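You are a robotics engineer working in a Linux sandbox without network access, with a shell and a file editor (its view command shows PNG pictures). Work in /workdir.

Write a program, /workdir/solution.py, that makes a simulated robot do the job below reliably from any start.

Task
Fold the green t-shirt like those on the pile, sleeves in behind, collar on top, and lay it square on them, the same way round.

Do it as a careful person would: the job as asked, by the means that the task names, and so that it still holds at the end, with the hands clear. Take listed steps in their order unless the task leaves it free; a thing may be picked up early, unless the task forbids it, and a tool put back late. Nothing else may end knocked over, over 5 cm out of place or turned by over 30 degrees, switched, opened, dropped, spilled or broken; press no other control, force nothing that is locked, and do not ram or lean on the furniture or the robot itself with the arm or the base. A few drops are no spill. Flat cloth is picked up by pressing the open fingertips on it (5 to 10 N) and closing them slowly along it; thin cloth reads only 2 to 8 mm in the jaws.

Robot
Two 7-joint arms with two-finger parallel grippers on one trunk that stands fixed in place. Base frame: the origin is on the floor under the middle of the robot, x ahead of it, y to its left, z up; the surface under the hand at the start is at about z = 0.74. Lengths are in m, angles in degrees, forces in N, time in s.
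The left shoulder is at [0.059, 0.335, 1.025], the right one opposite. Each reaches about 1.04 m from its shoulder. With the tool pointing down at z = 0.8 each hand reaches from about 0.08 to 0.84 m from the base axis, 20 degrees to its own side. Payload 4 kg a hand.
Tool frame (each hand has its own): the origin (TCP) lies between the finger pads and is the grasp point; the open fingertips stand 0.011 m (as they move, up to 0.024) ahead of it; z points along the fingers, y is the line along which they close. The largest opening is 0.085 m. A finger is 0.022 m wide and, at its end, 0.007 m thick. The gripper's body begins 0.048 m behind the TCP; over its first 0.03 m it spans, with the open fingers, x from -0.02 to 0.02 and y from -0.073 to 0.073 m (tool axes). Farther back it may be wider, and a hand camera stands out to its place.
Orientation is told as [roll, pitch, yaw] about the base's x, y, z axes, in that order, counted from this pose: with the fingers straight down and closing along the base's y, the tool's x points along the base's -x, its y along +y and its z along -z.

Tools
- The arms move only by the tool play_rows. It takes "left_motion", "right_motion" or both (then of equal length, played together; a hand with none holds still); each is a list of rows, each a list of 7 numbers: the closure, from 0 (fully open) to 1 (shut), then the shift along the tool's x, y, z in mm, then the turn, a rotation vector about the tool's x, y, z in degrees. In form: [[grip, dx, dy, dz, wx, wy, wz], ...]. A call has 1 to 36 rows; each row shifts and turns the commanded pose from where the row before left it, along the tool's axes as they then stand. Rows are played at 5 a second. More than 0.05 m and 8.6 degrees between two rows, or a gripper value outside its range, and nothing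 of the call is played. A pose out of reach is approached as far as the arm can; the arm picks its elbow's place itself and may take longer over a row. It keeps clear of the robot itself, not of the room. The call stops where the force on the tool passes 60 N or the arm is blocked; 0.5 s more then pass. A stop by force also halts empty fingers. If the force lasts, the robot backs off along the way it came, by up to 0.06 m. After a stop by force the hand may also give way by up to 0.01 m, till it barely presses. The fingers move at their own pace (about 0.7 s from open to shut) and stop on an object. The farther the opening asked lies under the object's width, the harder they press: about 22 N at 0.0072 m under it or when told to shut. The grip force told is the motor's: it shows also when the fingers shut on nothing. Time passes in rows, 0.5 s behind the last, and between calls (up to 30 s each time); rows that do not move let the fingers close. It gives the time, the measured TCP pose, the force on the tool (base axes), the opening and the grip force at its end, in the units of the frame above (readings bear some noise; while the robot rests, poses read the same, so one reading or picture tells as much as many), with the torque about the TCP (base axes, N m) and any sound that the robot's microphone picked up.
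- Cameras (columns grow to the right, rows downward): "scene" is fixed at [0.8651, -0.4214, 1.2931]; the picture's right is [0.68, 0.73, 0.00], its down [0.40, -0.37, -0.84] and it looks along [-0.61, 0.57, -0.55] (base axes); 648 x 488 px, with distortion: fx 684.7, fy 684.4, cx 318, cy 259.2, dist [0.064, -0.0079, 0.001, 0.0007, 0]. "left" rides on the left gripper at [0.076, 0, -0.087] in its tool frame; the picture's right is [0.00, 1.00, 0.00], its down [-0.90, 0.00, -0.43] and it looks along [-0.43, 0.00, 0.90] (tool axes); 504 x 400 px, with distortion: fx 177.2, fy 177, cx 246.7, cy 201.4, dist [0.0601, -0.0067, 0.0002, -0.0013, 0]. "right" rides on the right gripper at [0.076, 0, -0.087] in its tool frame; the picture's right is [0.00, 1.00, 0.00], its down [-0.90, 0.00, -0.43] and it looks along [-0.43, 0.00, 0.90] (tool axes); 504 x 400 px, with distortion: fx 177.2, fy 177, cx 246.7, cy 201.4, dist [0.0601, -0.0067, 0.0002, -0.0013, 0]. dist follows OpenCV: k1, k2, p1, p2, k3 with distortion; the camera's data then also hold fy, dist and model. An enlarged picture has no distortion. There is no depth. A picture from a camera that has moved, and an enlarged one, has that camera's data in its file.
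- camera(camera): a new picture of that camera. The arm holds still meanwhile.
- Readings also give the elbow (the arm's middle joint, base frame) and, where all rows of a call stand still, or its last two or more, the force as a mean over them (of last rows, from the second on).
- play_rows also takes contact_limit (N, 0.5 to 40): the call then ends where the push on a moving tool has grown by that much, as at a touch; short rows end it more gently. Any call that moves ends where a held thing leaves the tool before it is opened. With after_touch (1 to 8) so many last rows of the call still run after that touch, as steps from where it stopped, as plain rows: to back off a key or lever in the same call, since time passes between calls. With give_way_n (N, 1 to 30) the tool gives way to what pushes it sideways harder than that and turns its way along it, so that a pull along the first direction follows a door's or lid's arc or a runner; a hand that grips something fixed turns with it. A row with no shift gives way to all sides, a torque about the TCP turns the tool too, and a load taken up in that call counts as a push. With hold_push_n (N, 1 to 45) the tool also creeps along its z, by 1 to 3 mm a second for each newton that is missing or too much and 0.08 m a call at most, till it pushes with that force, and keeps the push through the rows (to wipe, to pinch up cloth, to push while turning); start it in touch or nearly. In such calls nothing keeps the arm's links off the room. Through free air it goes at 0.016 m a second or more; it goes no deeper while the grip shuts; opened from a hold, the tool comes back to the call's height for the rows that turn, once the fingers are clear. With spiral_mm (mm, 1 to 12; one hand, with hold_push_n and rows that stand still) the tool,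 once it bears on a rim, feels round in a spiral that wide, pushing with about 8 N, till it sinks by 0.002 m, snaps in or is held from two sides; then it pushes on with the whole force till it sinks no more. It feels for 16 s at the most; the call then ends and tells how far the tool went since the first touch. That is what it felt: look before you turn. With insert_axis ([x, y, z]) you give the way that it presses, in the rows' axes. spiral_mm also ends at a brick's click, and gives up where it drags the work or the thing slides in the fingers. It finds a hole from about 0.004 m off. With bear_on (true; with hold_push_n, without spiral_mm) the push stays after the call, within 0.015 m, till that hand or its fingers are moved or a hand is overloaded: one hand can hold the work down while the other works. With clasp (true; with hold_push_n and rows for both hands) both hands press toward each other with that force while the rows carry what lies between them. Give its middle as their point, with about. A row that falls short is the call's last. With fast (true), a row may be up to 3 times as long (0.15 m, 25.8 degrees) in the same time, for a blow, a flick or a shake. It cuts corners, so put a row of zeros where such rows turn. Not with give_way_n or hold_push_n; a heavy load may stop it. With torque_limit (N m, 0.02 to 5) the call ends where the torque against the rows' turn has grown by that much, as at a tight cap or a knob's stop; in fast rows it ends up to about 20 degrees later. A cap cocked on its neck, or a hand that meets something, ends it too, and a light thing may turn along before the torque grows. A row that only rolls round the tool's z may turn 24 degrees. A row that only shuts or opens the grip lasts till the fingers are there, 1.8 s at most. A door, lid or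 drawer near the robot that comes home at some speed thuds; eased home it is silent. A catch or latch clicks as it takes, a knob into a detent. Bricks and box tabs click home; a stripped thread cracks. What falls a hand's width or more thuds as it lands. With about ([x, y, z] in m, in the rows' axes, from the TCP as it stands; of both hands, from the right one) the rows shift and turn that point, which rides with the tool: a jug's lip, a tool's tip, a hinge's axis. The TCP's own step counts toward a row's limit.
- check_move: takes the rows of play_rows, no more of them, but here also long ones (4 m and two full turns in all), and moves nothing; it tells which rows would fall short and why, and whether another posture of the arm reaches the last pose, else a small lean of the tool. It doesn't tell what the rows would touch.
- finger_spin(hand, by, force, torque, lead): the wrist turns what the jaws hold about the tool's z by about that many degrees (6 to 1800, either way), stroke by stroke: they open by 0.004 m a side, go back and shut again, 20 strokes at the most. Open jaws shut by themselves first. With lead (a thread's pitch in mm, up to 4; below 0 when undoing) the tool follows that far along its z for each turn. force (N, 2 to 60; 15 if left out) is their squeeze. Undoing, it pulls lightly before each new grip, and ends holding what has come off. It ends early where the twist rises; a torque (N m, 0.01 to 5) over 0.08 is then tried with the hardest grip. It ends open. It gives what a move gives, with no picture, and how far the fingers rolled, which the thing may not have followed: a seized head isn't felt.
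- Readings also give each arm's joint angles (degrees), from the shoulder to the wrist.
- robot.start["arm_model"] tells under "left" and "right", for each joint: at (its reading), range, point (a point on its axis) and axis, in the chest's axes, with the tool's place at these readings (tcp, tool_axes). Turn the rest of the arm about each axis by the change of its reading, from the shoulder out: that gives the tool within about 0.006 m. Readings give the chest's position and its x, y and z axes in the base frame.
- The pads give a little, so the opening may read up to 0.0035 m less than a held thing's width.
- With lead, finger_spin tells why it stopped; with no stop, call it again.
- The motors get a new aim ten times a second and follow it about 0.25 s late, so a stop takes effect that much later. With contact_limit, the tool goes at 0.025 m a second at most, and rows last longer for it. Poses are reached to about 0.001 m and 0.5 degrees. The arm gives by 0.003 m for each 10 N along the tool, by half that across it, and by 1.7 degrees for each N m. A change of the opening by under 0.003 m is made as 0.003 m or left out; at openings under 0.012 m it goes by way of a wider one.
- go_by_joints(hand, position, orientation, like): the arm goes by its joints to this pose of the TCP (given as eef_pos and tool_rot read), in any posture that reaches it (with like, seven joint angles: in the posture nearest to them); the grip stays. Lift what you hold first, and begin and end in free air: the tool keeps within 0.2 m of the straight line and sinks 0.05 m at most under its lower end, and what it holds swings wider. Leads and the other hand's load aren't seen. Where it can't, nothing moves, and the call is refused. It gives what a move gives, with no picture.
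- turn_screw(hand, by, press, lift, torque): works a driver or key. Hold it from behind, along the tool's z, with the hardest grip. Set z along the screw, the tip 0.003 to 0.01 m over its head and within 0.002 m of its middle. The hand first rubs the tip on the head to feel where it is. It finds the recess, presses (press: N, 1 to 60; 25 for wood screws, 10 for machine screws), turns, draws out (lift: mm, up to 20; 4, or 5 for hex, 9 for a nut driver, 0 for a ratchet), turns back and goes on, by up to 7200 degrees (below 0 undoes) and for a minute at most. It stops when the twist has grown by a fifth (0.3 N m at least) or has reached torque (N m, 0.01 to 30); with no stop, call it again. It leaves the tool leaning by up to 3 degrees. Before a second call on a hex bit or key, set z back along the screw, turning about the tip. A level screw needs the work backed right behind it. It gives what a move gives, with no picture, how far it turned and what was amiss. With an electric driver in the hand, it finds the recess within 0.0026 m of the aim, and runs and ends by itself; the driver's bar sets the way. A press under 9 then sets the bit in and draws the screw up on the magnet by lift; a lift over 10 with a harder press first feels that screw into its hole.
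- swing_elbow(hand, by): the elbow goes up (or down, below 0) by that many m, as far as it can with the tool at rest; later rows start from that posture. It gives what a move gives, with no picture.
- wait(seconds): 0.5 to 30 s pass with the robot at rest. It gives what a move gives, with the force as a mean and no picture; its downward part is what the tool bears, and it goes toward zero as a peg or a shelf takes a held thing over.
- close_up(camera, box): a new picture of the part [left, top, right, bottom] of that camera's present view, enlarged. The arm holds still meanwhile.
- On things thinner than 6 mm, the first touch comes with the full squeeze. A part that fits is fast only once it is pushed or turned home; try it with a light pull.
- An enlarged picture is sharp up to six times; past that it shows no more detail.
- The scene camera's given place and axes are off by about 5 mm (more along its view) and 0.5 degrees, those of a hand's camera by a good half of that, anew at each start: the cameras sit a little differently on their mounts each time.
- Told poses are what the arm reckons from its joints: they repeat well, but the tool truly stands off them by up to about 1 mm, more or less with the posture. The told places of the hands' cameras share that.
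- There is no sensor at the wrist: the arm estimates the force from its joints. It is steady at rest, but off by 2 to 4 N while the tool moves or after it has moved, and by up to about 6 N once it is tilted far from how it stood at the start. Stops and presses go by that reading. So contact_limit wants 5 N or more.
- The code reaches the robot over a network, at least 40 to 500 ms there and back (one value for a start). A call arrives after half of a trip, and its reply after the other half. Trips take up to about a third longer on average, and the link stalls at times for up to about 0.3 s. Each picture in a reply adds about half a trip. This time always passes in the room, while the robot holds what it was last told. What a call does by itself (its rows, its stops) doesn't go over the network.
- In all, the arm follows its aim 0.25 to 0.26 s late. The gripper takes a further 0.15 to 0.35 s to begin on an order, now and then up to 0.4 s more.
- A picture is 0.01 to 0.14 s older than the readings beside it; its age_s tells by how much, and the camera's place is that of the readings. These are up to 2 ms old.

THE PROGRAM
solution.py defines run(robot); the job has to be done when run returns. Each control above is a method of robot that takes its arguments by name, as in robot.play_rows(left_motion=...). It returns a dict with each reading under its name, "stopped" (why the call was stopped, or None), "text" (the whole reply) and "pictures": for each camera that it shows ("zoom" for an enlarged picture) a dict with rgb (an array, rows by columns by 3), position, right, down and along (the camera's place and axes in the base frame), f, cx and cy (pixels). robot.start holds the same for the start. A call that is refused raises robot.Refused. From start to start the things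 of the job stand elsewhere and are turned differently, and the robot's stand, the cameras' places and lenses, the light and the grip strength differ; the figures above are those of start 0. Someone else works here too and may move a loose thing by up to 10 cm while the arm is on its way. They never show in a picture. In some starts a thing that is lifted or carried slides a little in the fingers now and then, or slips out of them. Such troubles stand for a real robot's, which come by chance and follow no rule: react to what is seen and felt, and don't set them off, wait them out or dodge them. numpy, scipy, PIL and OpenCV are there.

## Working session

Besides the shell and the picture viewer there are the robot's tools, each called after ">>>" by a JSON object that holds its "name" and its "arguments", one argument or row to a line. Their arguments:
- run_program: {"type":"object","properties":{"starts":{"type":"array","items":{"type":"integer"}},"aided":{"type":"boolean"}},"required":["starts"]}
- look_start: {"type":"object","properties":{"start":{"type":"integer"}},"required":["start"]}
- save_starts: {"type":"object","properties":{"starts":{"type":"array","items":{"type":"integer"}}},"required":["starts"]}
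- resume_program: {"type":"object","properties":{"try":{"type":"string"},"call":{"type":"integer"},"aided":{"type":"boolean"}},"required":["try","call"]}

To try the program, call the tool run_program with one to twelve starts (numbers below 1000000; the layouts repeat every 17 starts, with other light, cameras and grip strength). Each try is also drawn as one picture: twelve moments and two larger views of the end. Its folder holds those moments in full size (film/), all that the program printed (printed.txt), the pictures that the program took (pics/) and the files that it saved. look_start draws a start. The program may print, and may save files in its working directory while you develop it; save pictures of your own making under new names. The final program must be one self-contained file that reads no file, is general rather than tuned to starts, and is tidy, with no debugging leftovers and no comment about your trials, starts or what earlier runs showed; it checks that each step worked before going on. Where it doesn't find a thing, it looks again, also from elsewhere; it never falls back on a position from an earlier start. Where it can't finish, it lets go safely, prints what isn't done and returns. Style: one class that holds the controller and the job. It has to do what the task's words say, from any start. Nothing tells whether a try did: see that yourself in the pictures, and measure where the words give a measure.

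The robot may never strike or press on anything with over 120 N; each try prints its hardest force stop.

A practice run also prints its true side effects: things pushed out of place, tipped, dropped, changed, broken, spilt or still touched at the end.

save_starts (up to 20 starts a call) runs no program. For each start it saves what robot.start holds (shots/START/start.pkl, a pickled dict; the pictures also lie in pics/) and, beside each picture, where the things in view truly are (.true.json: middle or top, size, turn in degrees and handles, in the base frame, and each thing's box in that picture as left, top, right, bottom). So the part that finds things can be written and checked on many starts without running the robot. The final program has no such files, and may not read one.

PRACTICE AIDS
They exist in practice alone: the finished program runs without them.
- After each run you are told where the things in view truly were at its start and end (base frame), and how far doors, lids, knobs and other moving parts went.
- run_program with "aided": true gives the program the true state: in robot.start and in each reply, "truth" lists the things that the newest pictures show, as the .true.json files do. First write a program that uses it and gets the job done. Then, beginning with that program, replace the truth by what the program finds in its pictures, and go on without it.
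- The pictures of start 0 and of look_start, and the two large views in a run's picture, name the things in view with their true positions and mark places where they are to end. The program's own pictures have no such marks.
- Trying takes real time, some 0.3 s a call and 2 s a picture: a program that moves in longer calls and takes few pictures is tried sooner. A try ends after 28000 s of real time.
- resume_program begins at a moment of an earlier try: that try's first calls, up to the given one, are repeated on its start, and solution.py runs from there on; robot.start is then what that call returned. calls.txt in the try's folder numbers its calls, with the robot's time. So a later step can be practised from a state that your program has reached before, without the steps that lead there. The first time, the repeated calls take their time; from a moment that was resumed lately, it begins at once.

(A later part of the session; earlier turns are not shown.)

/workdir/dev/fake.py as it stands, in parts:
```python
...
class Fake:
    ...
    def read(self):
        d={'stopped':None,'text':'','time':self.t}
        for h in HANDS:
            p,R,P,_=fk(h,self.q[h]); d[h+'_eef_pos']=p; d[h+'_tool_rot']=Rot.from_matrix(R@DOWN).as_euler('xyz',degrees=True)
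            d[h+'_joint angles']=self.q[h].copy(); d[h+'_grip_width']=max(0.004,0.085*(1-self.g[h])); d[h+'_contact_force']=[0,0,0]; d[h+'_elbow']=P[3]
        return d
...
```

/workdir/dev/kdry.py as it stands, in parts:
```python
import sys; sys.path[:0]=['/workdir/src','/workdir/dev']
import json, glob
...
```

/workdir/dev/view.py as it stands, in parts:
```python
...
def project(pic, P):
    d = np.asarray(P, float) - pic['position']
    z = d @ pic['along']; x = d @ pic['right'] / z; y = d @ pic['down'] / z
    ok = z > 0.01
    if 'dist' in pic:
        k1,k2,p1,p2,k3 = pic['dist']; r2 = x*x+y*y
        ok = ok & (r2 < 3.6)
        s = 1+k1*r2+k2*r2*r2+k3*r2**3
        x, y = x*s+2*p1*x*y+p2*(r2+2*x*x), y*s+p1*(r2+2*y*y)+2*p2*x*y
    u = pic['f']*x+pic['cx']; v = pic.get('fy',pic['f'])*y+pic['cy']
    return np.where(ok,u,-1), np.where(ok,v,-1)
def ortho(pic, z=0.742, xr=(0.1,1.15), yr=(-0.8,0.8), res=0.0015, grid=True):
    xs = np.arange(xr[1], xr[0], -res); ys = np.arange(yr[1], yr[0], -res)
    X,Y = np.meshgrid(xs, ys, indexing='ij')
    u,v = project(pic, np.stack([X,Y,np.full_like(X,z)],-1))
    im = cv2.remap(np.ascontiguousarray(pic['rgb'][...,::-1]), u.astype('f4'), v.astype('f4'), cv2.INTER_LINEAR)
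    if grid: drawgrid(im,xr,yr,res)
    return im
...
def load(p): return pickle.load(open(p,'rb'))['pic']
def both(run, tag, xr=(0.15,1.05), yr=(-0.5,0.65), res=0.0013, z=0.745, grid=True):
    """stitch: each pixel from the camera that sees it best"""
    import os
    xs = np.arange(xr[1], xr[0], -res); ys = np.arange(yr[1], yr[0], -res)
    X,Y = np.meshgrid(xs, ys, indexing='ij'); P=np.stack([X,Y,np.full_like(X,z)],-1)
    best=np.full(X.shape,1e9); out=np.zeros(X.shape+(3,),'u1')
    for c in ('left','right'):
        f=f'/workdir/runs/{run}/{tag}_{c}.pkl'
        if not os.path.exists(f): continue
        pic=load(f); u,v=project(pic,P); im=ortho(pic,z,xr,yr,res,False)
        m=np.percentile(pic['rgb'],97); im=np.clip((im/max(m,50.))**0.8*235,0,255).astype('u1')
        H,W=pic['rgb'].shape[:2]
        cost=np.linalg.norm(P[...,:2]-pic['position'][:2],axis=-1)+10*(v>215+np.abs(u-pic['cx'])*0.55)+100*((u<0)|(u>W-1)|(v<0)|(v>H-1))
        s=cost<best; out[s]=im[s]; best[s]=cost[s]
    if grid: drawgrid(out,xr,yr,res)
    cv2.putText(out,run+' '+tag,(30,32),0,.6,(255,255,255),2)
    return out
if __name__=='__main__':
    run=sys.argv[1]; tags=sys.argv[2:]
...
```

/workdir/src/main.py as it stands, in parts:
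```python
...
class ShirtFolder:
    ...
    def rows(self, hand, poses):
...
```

```bash
cd /workdir; cat > dev/final.py <<'E'
"""final.py RUN [RUN..]: last picture over the pile, with the bare pile's outline (white) from the picture before."""
import sys; sys.path[:0]=['/workdir/dev','/workdir/src']
from view import *
import glob, json, os, re
def pics(run):
    out=[]
    for f in sorted(glob.glob(f'{run}/pics/*_left.json')):
        j=json.load(open(f)); j=j.get('camera',j)
        p={k:(np.array(v,float) if isinstance(v,list) else v) for k,v in j.items()}; p['rgb']=cv2.imread(f[:-4]+'png')[...,::-1]; p['name']=os.path.basename(f)
        out.append(p)
    return out
def mask(im):
    im=cv2.GaussianBlur(im.astype('f4'),(0,0),1.5); w=np.percentile(im.reshape(-1,3),93,axis=0); b,g,r=np.moveaxis(im/w,2,0)
    m=((g-r>0.09*(g+r+0.25))&(g>b)).astype('u1'); c,_=cv2.findContours(m,cv2.RETR_EXTERNAL,cv2.CHAIN_APPROX_NONE)
    return max(c,key=cv2.contourArea)
if __name__=='__main__':
    runs=[r for a in sys.argv[1:] for r in sorted(glob.glob(f'/workdir/runs/{a}*'))]
    ims=[]; res=0.0011
    for r in runs:
        P=pics(r); last=P[-1]; c=last['position'][:2]+(-0.031,0)
        prev=[p for p in P[:-1] if np.linalg.norm(p['position'][:2]-last['position'][:2])<0.05]
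        if not prev: print(r,'no pile picture'); continue
        kw=dict(xr=(c[0]-0.23,c[0]+0.23),yr=(c[1]-0.2,c[1]+0.2),res=res,grid=False)
        a=ortho(prev[-1],0.774,**kw); b=ortho(last,0.795,**kw); ca,cb=mask(a),mask(b)
        b=np.clip((b/np.percentile(b,95))**0.7*240,0,255).astype('u1')
        cv2.drawContours(b,[ca],0,(255,255,255),1)
        (x,y),(w,h),t=cv2.minAreaRect(ca)
        if t>45: t-=90
        if t<-45: t+=90
        R=np.array([[np.cos(np.radians(t)),np.sin(np.radians(t))],[-np.sin(np.radians(t)),np.cos(np.radians(t))]])
        A=(ca[:,0]-(x,y))@R.T*res*1000; B=(cb[:,0]-(x,y))@R.T*res*1000
        d=[A[:,0].min()-B[:,0].min(),B[:,0].max()-A[:,0].max(),A[:,1].min()-B[:,1].min(),B[:,1].max()-A[:,1].max()]
        txt='L%+d R%+d far%+d near%+d'%tuple(d); txt2='%dx%d (%dx%d)'%(*np.ptp(B,axis=0),*np.ptp(A,axis=0))
        name=os.path.basename(r); print(name,txt,txt2)
        for i,s in enumerate((name+' '+txt2,txt)): cv2.putText(b,s,(3,14+i*395),0,.45,(0,0,255),1,cv2.LINE_AA)
        ims.append(b[:415,:360])
    cols=min(4,len(ims)) if len(ims)!=6 else 3
    while len(ims)%cols: ims.append(ims[0]*0)
    cv2.imwrite('/workdir/pics/f.png',np.vstack([np.hstack(ims[k:k+cols]) for k in range(0,len(ims),cols)]))
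E
cat runs/018_start7/pics/$(ls runs/018_start7/pics | grep left.json | tail -1) | tr -d '\n ' | cut -c1-500; echo; python3 dev/final.py 018
cat > dev/stages.py <<'E'
"""stages.py RUN tag:x0:x1:halfwidth[:z] ... : one row per tag, one column per start"""
import sys; sys.path.insert(0,'/workdir/dev')
from view import *
import glob, os
runs=[os.path.basename(r) for r in sorted(glob.glob(f'/workdir/runs/{sys.argv[1]}*'))]
W=min(380,1560//len(runs)); rows=[]
for a in sys.argv[2:]:
    t,*b=a.split(':'); b=list(map(float,b)); z=b[3] if len(b)>3 else 0.75; res=2*b[2]/W; row=[]
    for r in runs:
        f=f'/workdir/runs/{r}/{t}_left.pkl'; H=int((b[1]-b[0])/res)-1
        if not os.path.exists(f): row.append(np.zeros((H,W-1,3),'u1')); continue
        d=pickle.load(open(f,'rb')); y=d['pic']['position'][1]-0.124+0.008
        im=both(r,t,xr=b[:2],yr=(y-b[2],y+b[2]),res=res,z=z,grid=False)
        tr=d.get('truth') or []
        for th in (tr['things'] if isinstance(tr,dict) else tr):
            if th['name']=='green t-shirt':
                for c in th['own_corners']+[th['neck']]: cv2.circle(im,(int((y+b[2]-c[1])/res),int((b[1]-c[0])/res)),2,(0,0,255),-1)
        row.append(im[:H,:W-1])
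    rows.append(np.hstack(row))
cv2.imwrite('/workdir/pics/o.png',np.vstack(rows))
E
sed -i "s/cv2.putText(out,run+' '+tag,(30,32),0,.6,(255,255,255),2)/cv2.putText(out,run.replace('start','')+' '+tag,(30,26),0,.5,(0,0,0),1,cv2.LINE_AA)/" dev/view.py
python3 dev/stages.py 018 v4:0.2:0.96:0.35 v6:0.22:0.95:0.18:0.755 v7:0.22:0.68:0.18:0.765; grep -h "== outline" runs/018*/log.txt | awk 'NR%3==2' | cut -c14-
```

```text
{"position":[0.5568,0.3279,1.2577],"right":[0.003,-1.0,0.0003],"down":[-0.9046,-0.0025,0.4261],"along":[-0.4261,-0.0015,-0.9046],"f":177.2,"cx":246.7,"cy":201.4,"fy":177.0,"dist":[0.0601,-0.0067,0.0002,-0.0013,0],"model":"radial","age_s":0.035}

018_start12 L+6 R+2 far+27 near+0 286x380 (278x353)
018_start16 L+23 R+21 far+18 near-4 325x369 (279x355)
018_start2 L+21 R+3 far+26 near-9 302x369 (277x352)
018_start3 L+2 R+16 far+4 near-2 293x350 (275x348)
018_start5 L+6 R+9 far+28 near+0 296x384 (281x356)
018_start7 L-3 R+31 far-4 near-10 305x335 (276x350)
{'centre': [0.466, 0.065], 'along': [1.0, -0.009], 'length': 0.328, 'width': 0.266}
{'centre': [0.4, 0.071], 'along': [1.0, 0.012], 'length': 0.326, 'width': 0.314}
{'centre': [0.407, -0.149], 'along': [1.0, 0.016], 'length': 0.319, 'width': 0.296}
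{'centre': [0.41, -0.036], 'along': [1.0, -0.022], 'length': 0.323, 'width': 0.298}
{'centre': [0.406, -0.083], 'along': [1.0, 0.013], 'length': 0.337, 'width': 0.282}
{'centre': [0.47, -0.139], 'along': [0.999, 0.038], 'length': 0.312, 'width': 0.306}
```

View /workdir/pics/f.png

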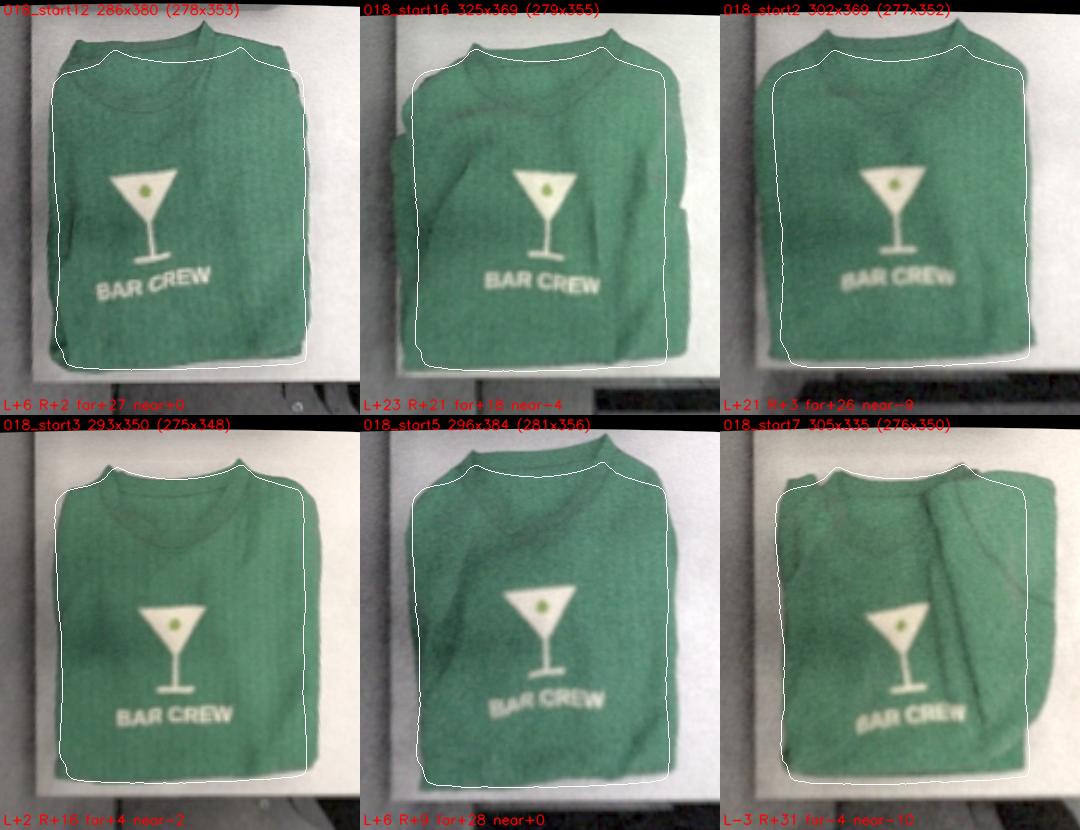

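View /workdir/pics/o.png

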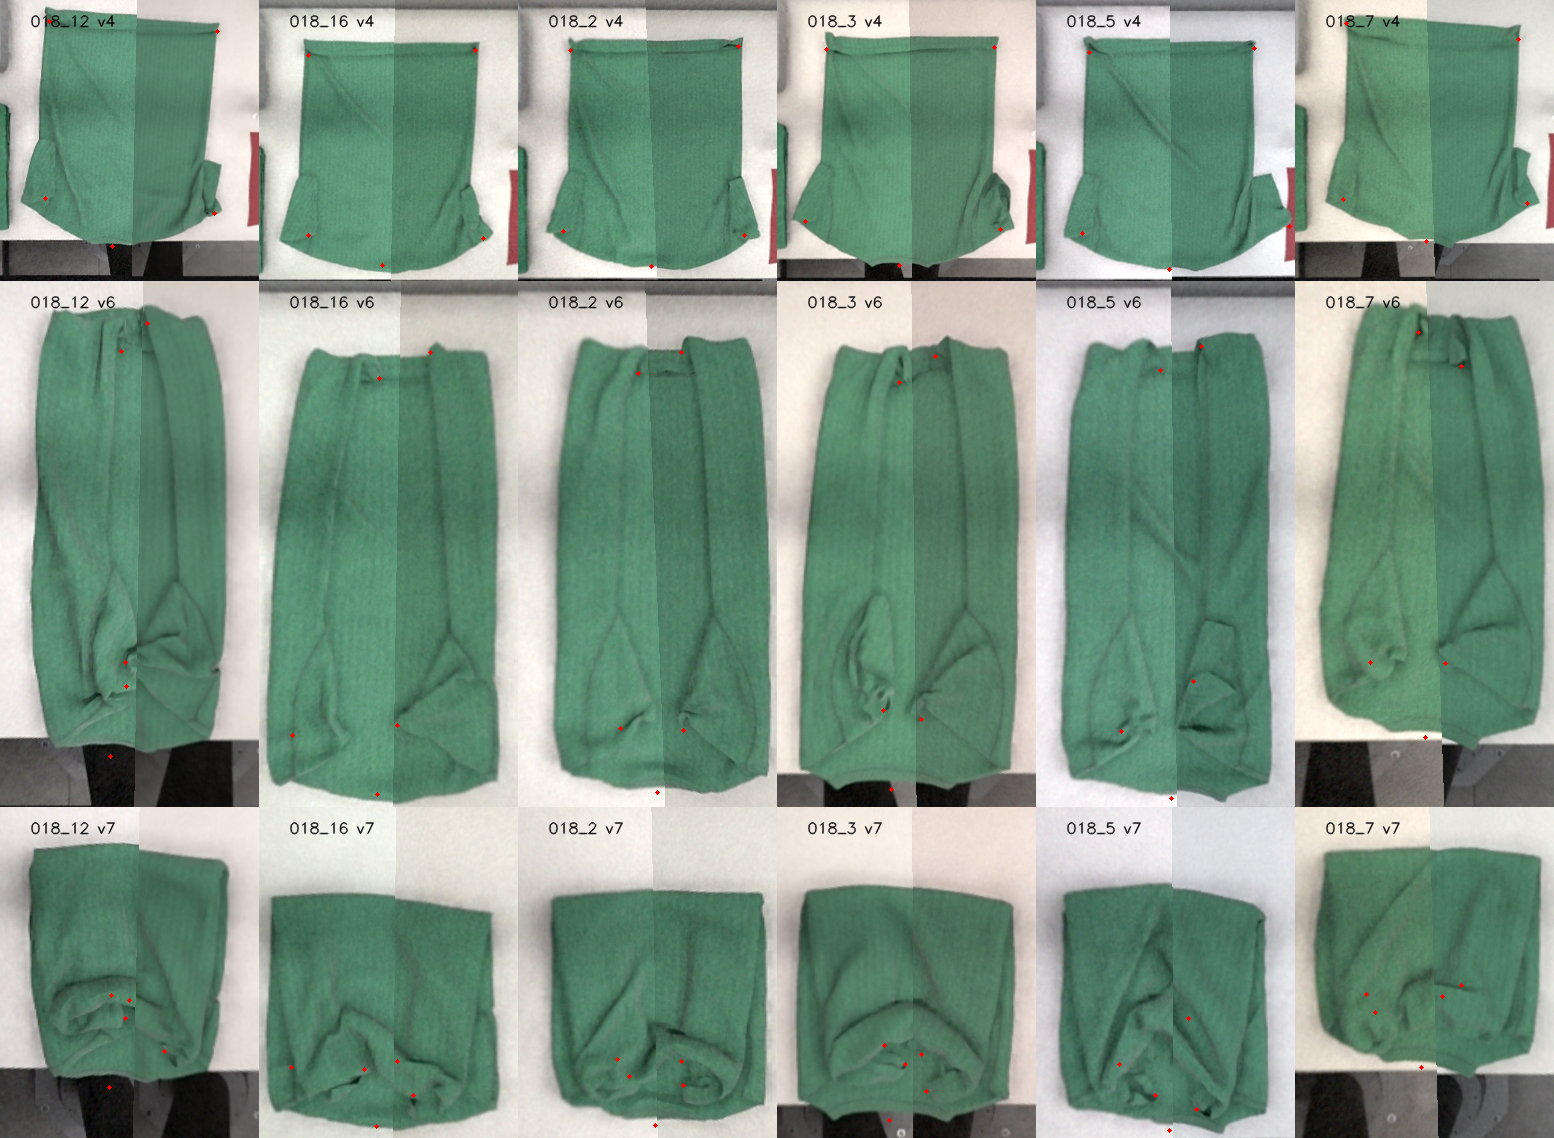

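```bash
cd /workdir; cat > dev/pinches.py <<'E'
import sys,glob,re
for r in sorted(glob.glob(f'/workdir/runs/{sys.argv[1]}*')):
    L=open(r+'/log.txt').read().split('\n'); out=[]; n=0
    for i,l in enumerate(L):
        f=lambda s:'%.0f/%.1f'%(1000*(float(s.split('[')[1].split(']')[0].split()[2])-0.74),1000*float(re.search(r'w([\d.]+)',s).group(1)))
        w=lambda s:'%.1f'%(1000*float(re.search(r'w([\d.]+)',s).group(1)))
        if l.startswith('pinch') and float(w(L[i+1]))<20: out.append('| '+f(L[i+1])+' '+f(L[i+2]))
        if l.startswith('let_go'):
            j=max(k for k in range(i) if L[k].startswith('     L') ); out.append('>'+w(L[j])+' '+w(L[j+1]))
    print(r.split('/')[-1],*out)
E
python3 dev/pinches.py 014; python3 dev/pinches.py 018; sed -n '/view 6/,/view 7/p' runs/018_start3/log.txt | cut -c1-140 | head -14
```

```text
014_start12 | 3/4.0 2/4.3 >4.0 4.0 | 5/4.0 9/4.0 >3.6 3.6
014_start16 | 2/3.9 2/6.9 >3.9 6.4 | 6/5.3 8/3.2 >4.8 2.8 | 13/3.7 11/3.2 >3.7 3.2 | 8/3.2 10/3.2 >2.8 3.2 | 15/2.3 13/4.8 >2.3 3.9 | 10/3.7 10/5.3 >3.7 2.8
014_start2 | 2/6.5 2/4.2 >4.2 3.4 | 6/2.3 8/3.4 >2.3 3.4 | 10/4.9 8/6.8 >4.9 4.6 | 12/4.2 13/4.6 >3.4 4.6 | 16/4.9 14/7.2 >3.4 4.6 | 9/6.1 10/3.0 >3.4 3.0
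014_start7 | 5/4.1 2/6.1 >4.1 5.1 | 5/7.1 7/6.5 >2.4 2.4 | 9/3.1 7/3.7 >3.1 3.7 | 11/4.8 11/3.1 >4.8 3.1 | 15/3.1 13/3.7 >2.7 2.7 | 8/4.4 11/4.1 >4.4 3.7
018_start12 | 3/4.0 2/4.9 >4.0 4.3 | 6/3.6 9/3.6 >3.2 3.2 | 11/4.0 10/2.0 >4.0 2.0 | 8/5.2 10/2.3 >4.9 2.3 | 16/3.2 15/5.2 >2.9 4.9 | 10/7.9 13/7.2 >7.6 5.9
018_start16 | 2/5.3 2/7.1 >4.8 5.5 | 5/3.2 8/5.3 >3.2 2.8 | 12/2.3 10/1.6 >2.3 1.6 | 8/2.1 9/2.1 >1.6 1.6 | 14/2.3 11/5.3 >2.3 4.8 | 9/16.1 10/8.0 >4.8 4.8
018_start2 | 2/6.1 2/4.2 >4.2 3.4 | 5/3.4 7/5.3 >2.7 2.7 | 11/3.4 7/2.3 >3.0 1.9 | 12/1.9 10/2.3 >1.9 2.3 | 15/6.5 14/5.3 >5.3 4.9 | 9/6.5 14/7.2 >6.5 6.8
018_start3 | 2/5.1 2/5.9 >5.1 3.9 | 6/3.9 7/4.7 >3.5 4.3 | 11/3.1 8/2.0 >3.1 1.6 | 10/2.0 10/2.7 >2.0 2.7 | 17/2.7 12/4.3 >2.3 3.9 | 10/8.2 11/5.5 >8.2 4.7
018_start5 | 3/4.5 1/5.5 >4.5 4.5 | 5/6.5 5/3.5 >3.2 3.5 | 12/3.2 8/2.7 >3.2 2.7 | 10/3.2 9/3.2 >2.7 2.7 | 17/2.0 14/9.2 >2.0 3.5 | 10/7.5 13/7.5 >7.5 7.3
018_start7 | 5/6.8 2/8.2 >4.4 4.1 | 6/6.1 8/5.1 >3.1 2.7 | 10/4.4 6/2.4 >4.4 2.4 | 10/2.0 11/3.1 >1.7 3.1 | 15/8.2 14/3.7 >7.1 3.1 | 9/8.5 11/6.1 >8.2 6.1
  view 6 own [[0.809, -0.026, 0.768], [0.845, -0.076, 0.771], [0.343, -0.057, 0.768], [0.355, -0.004, 0.76]] neck [0.246, -0.015, 0.739] mid
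fold_hem t=166.1 real=753  
     L [0.855 0.029 0.868] [113  18 -38] F [-0.7, 1.3, 0.1] w0.0468 [  4  72 -20  28 -19  59  67]
     R [ 0.851 -0.138  0.867] [-112   15   33] F [0.4, 0.0, 0.1] w0.0511 [ -2  71 -17  26 -18  68  71]
pinch t=167.7 real=761  
     L [0.855 0.029 0.758] [113  16 -38] F [2.2, -0.4, 1.6] w0.0468 [  4  82 -20  25 -19  56  72]
     R [ 0.851 -0.137  0.758] [-112   14   32] F [0.3, 0.6, 0.9] w0.0511 [ -2  79 -17  26 -18  62  75]
pinch t=170.1 real=784  
     L [0.837 0.017 0.757] [113  16 -37] F [2.5, -0.5, 4.2] w0.0027 [  4  78 -21  34 -19  49  73]
     R [ 0.829 -0.123  0.752] [-112   13   33] F [-1.6, -0.1, 3.8] w0.0043 [ -2  75 -18  37 -18  55  76]
turn_flap t=176.3 real=849  
     L [0.31  0.037 0.773] [ 63 -18 -36] F [0.9, 1.2, -0.9] w0.0023 [-14  54 -44 122 -16  22 115]
     R [ 0.309 -0.104  0.768] [-72 -11  33] F [-0.9, 0.7, -0.1] w0.0039 [-22  48 -42 131 -19  15 116]
let_go t=178.4 real=865  
```

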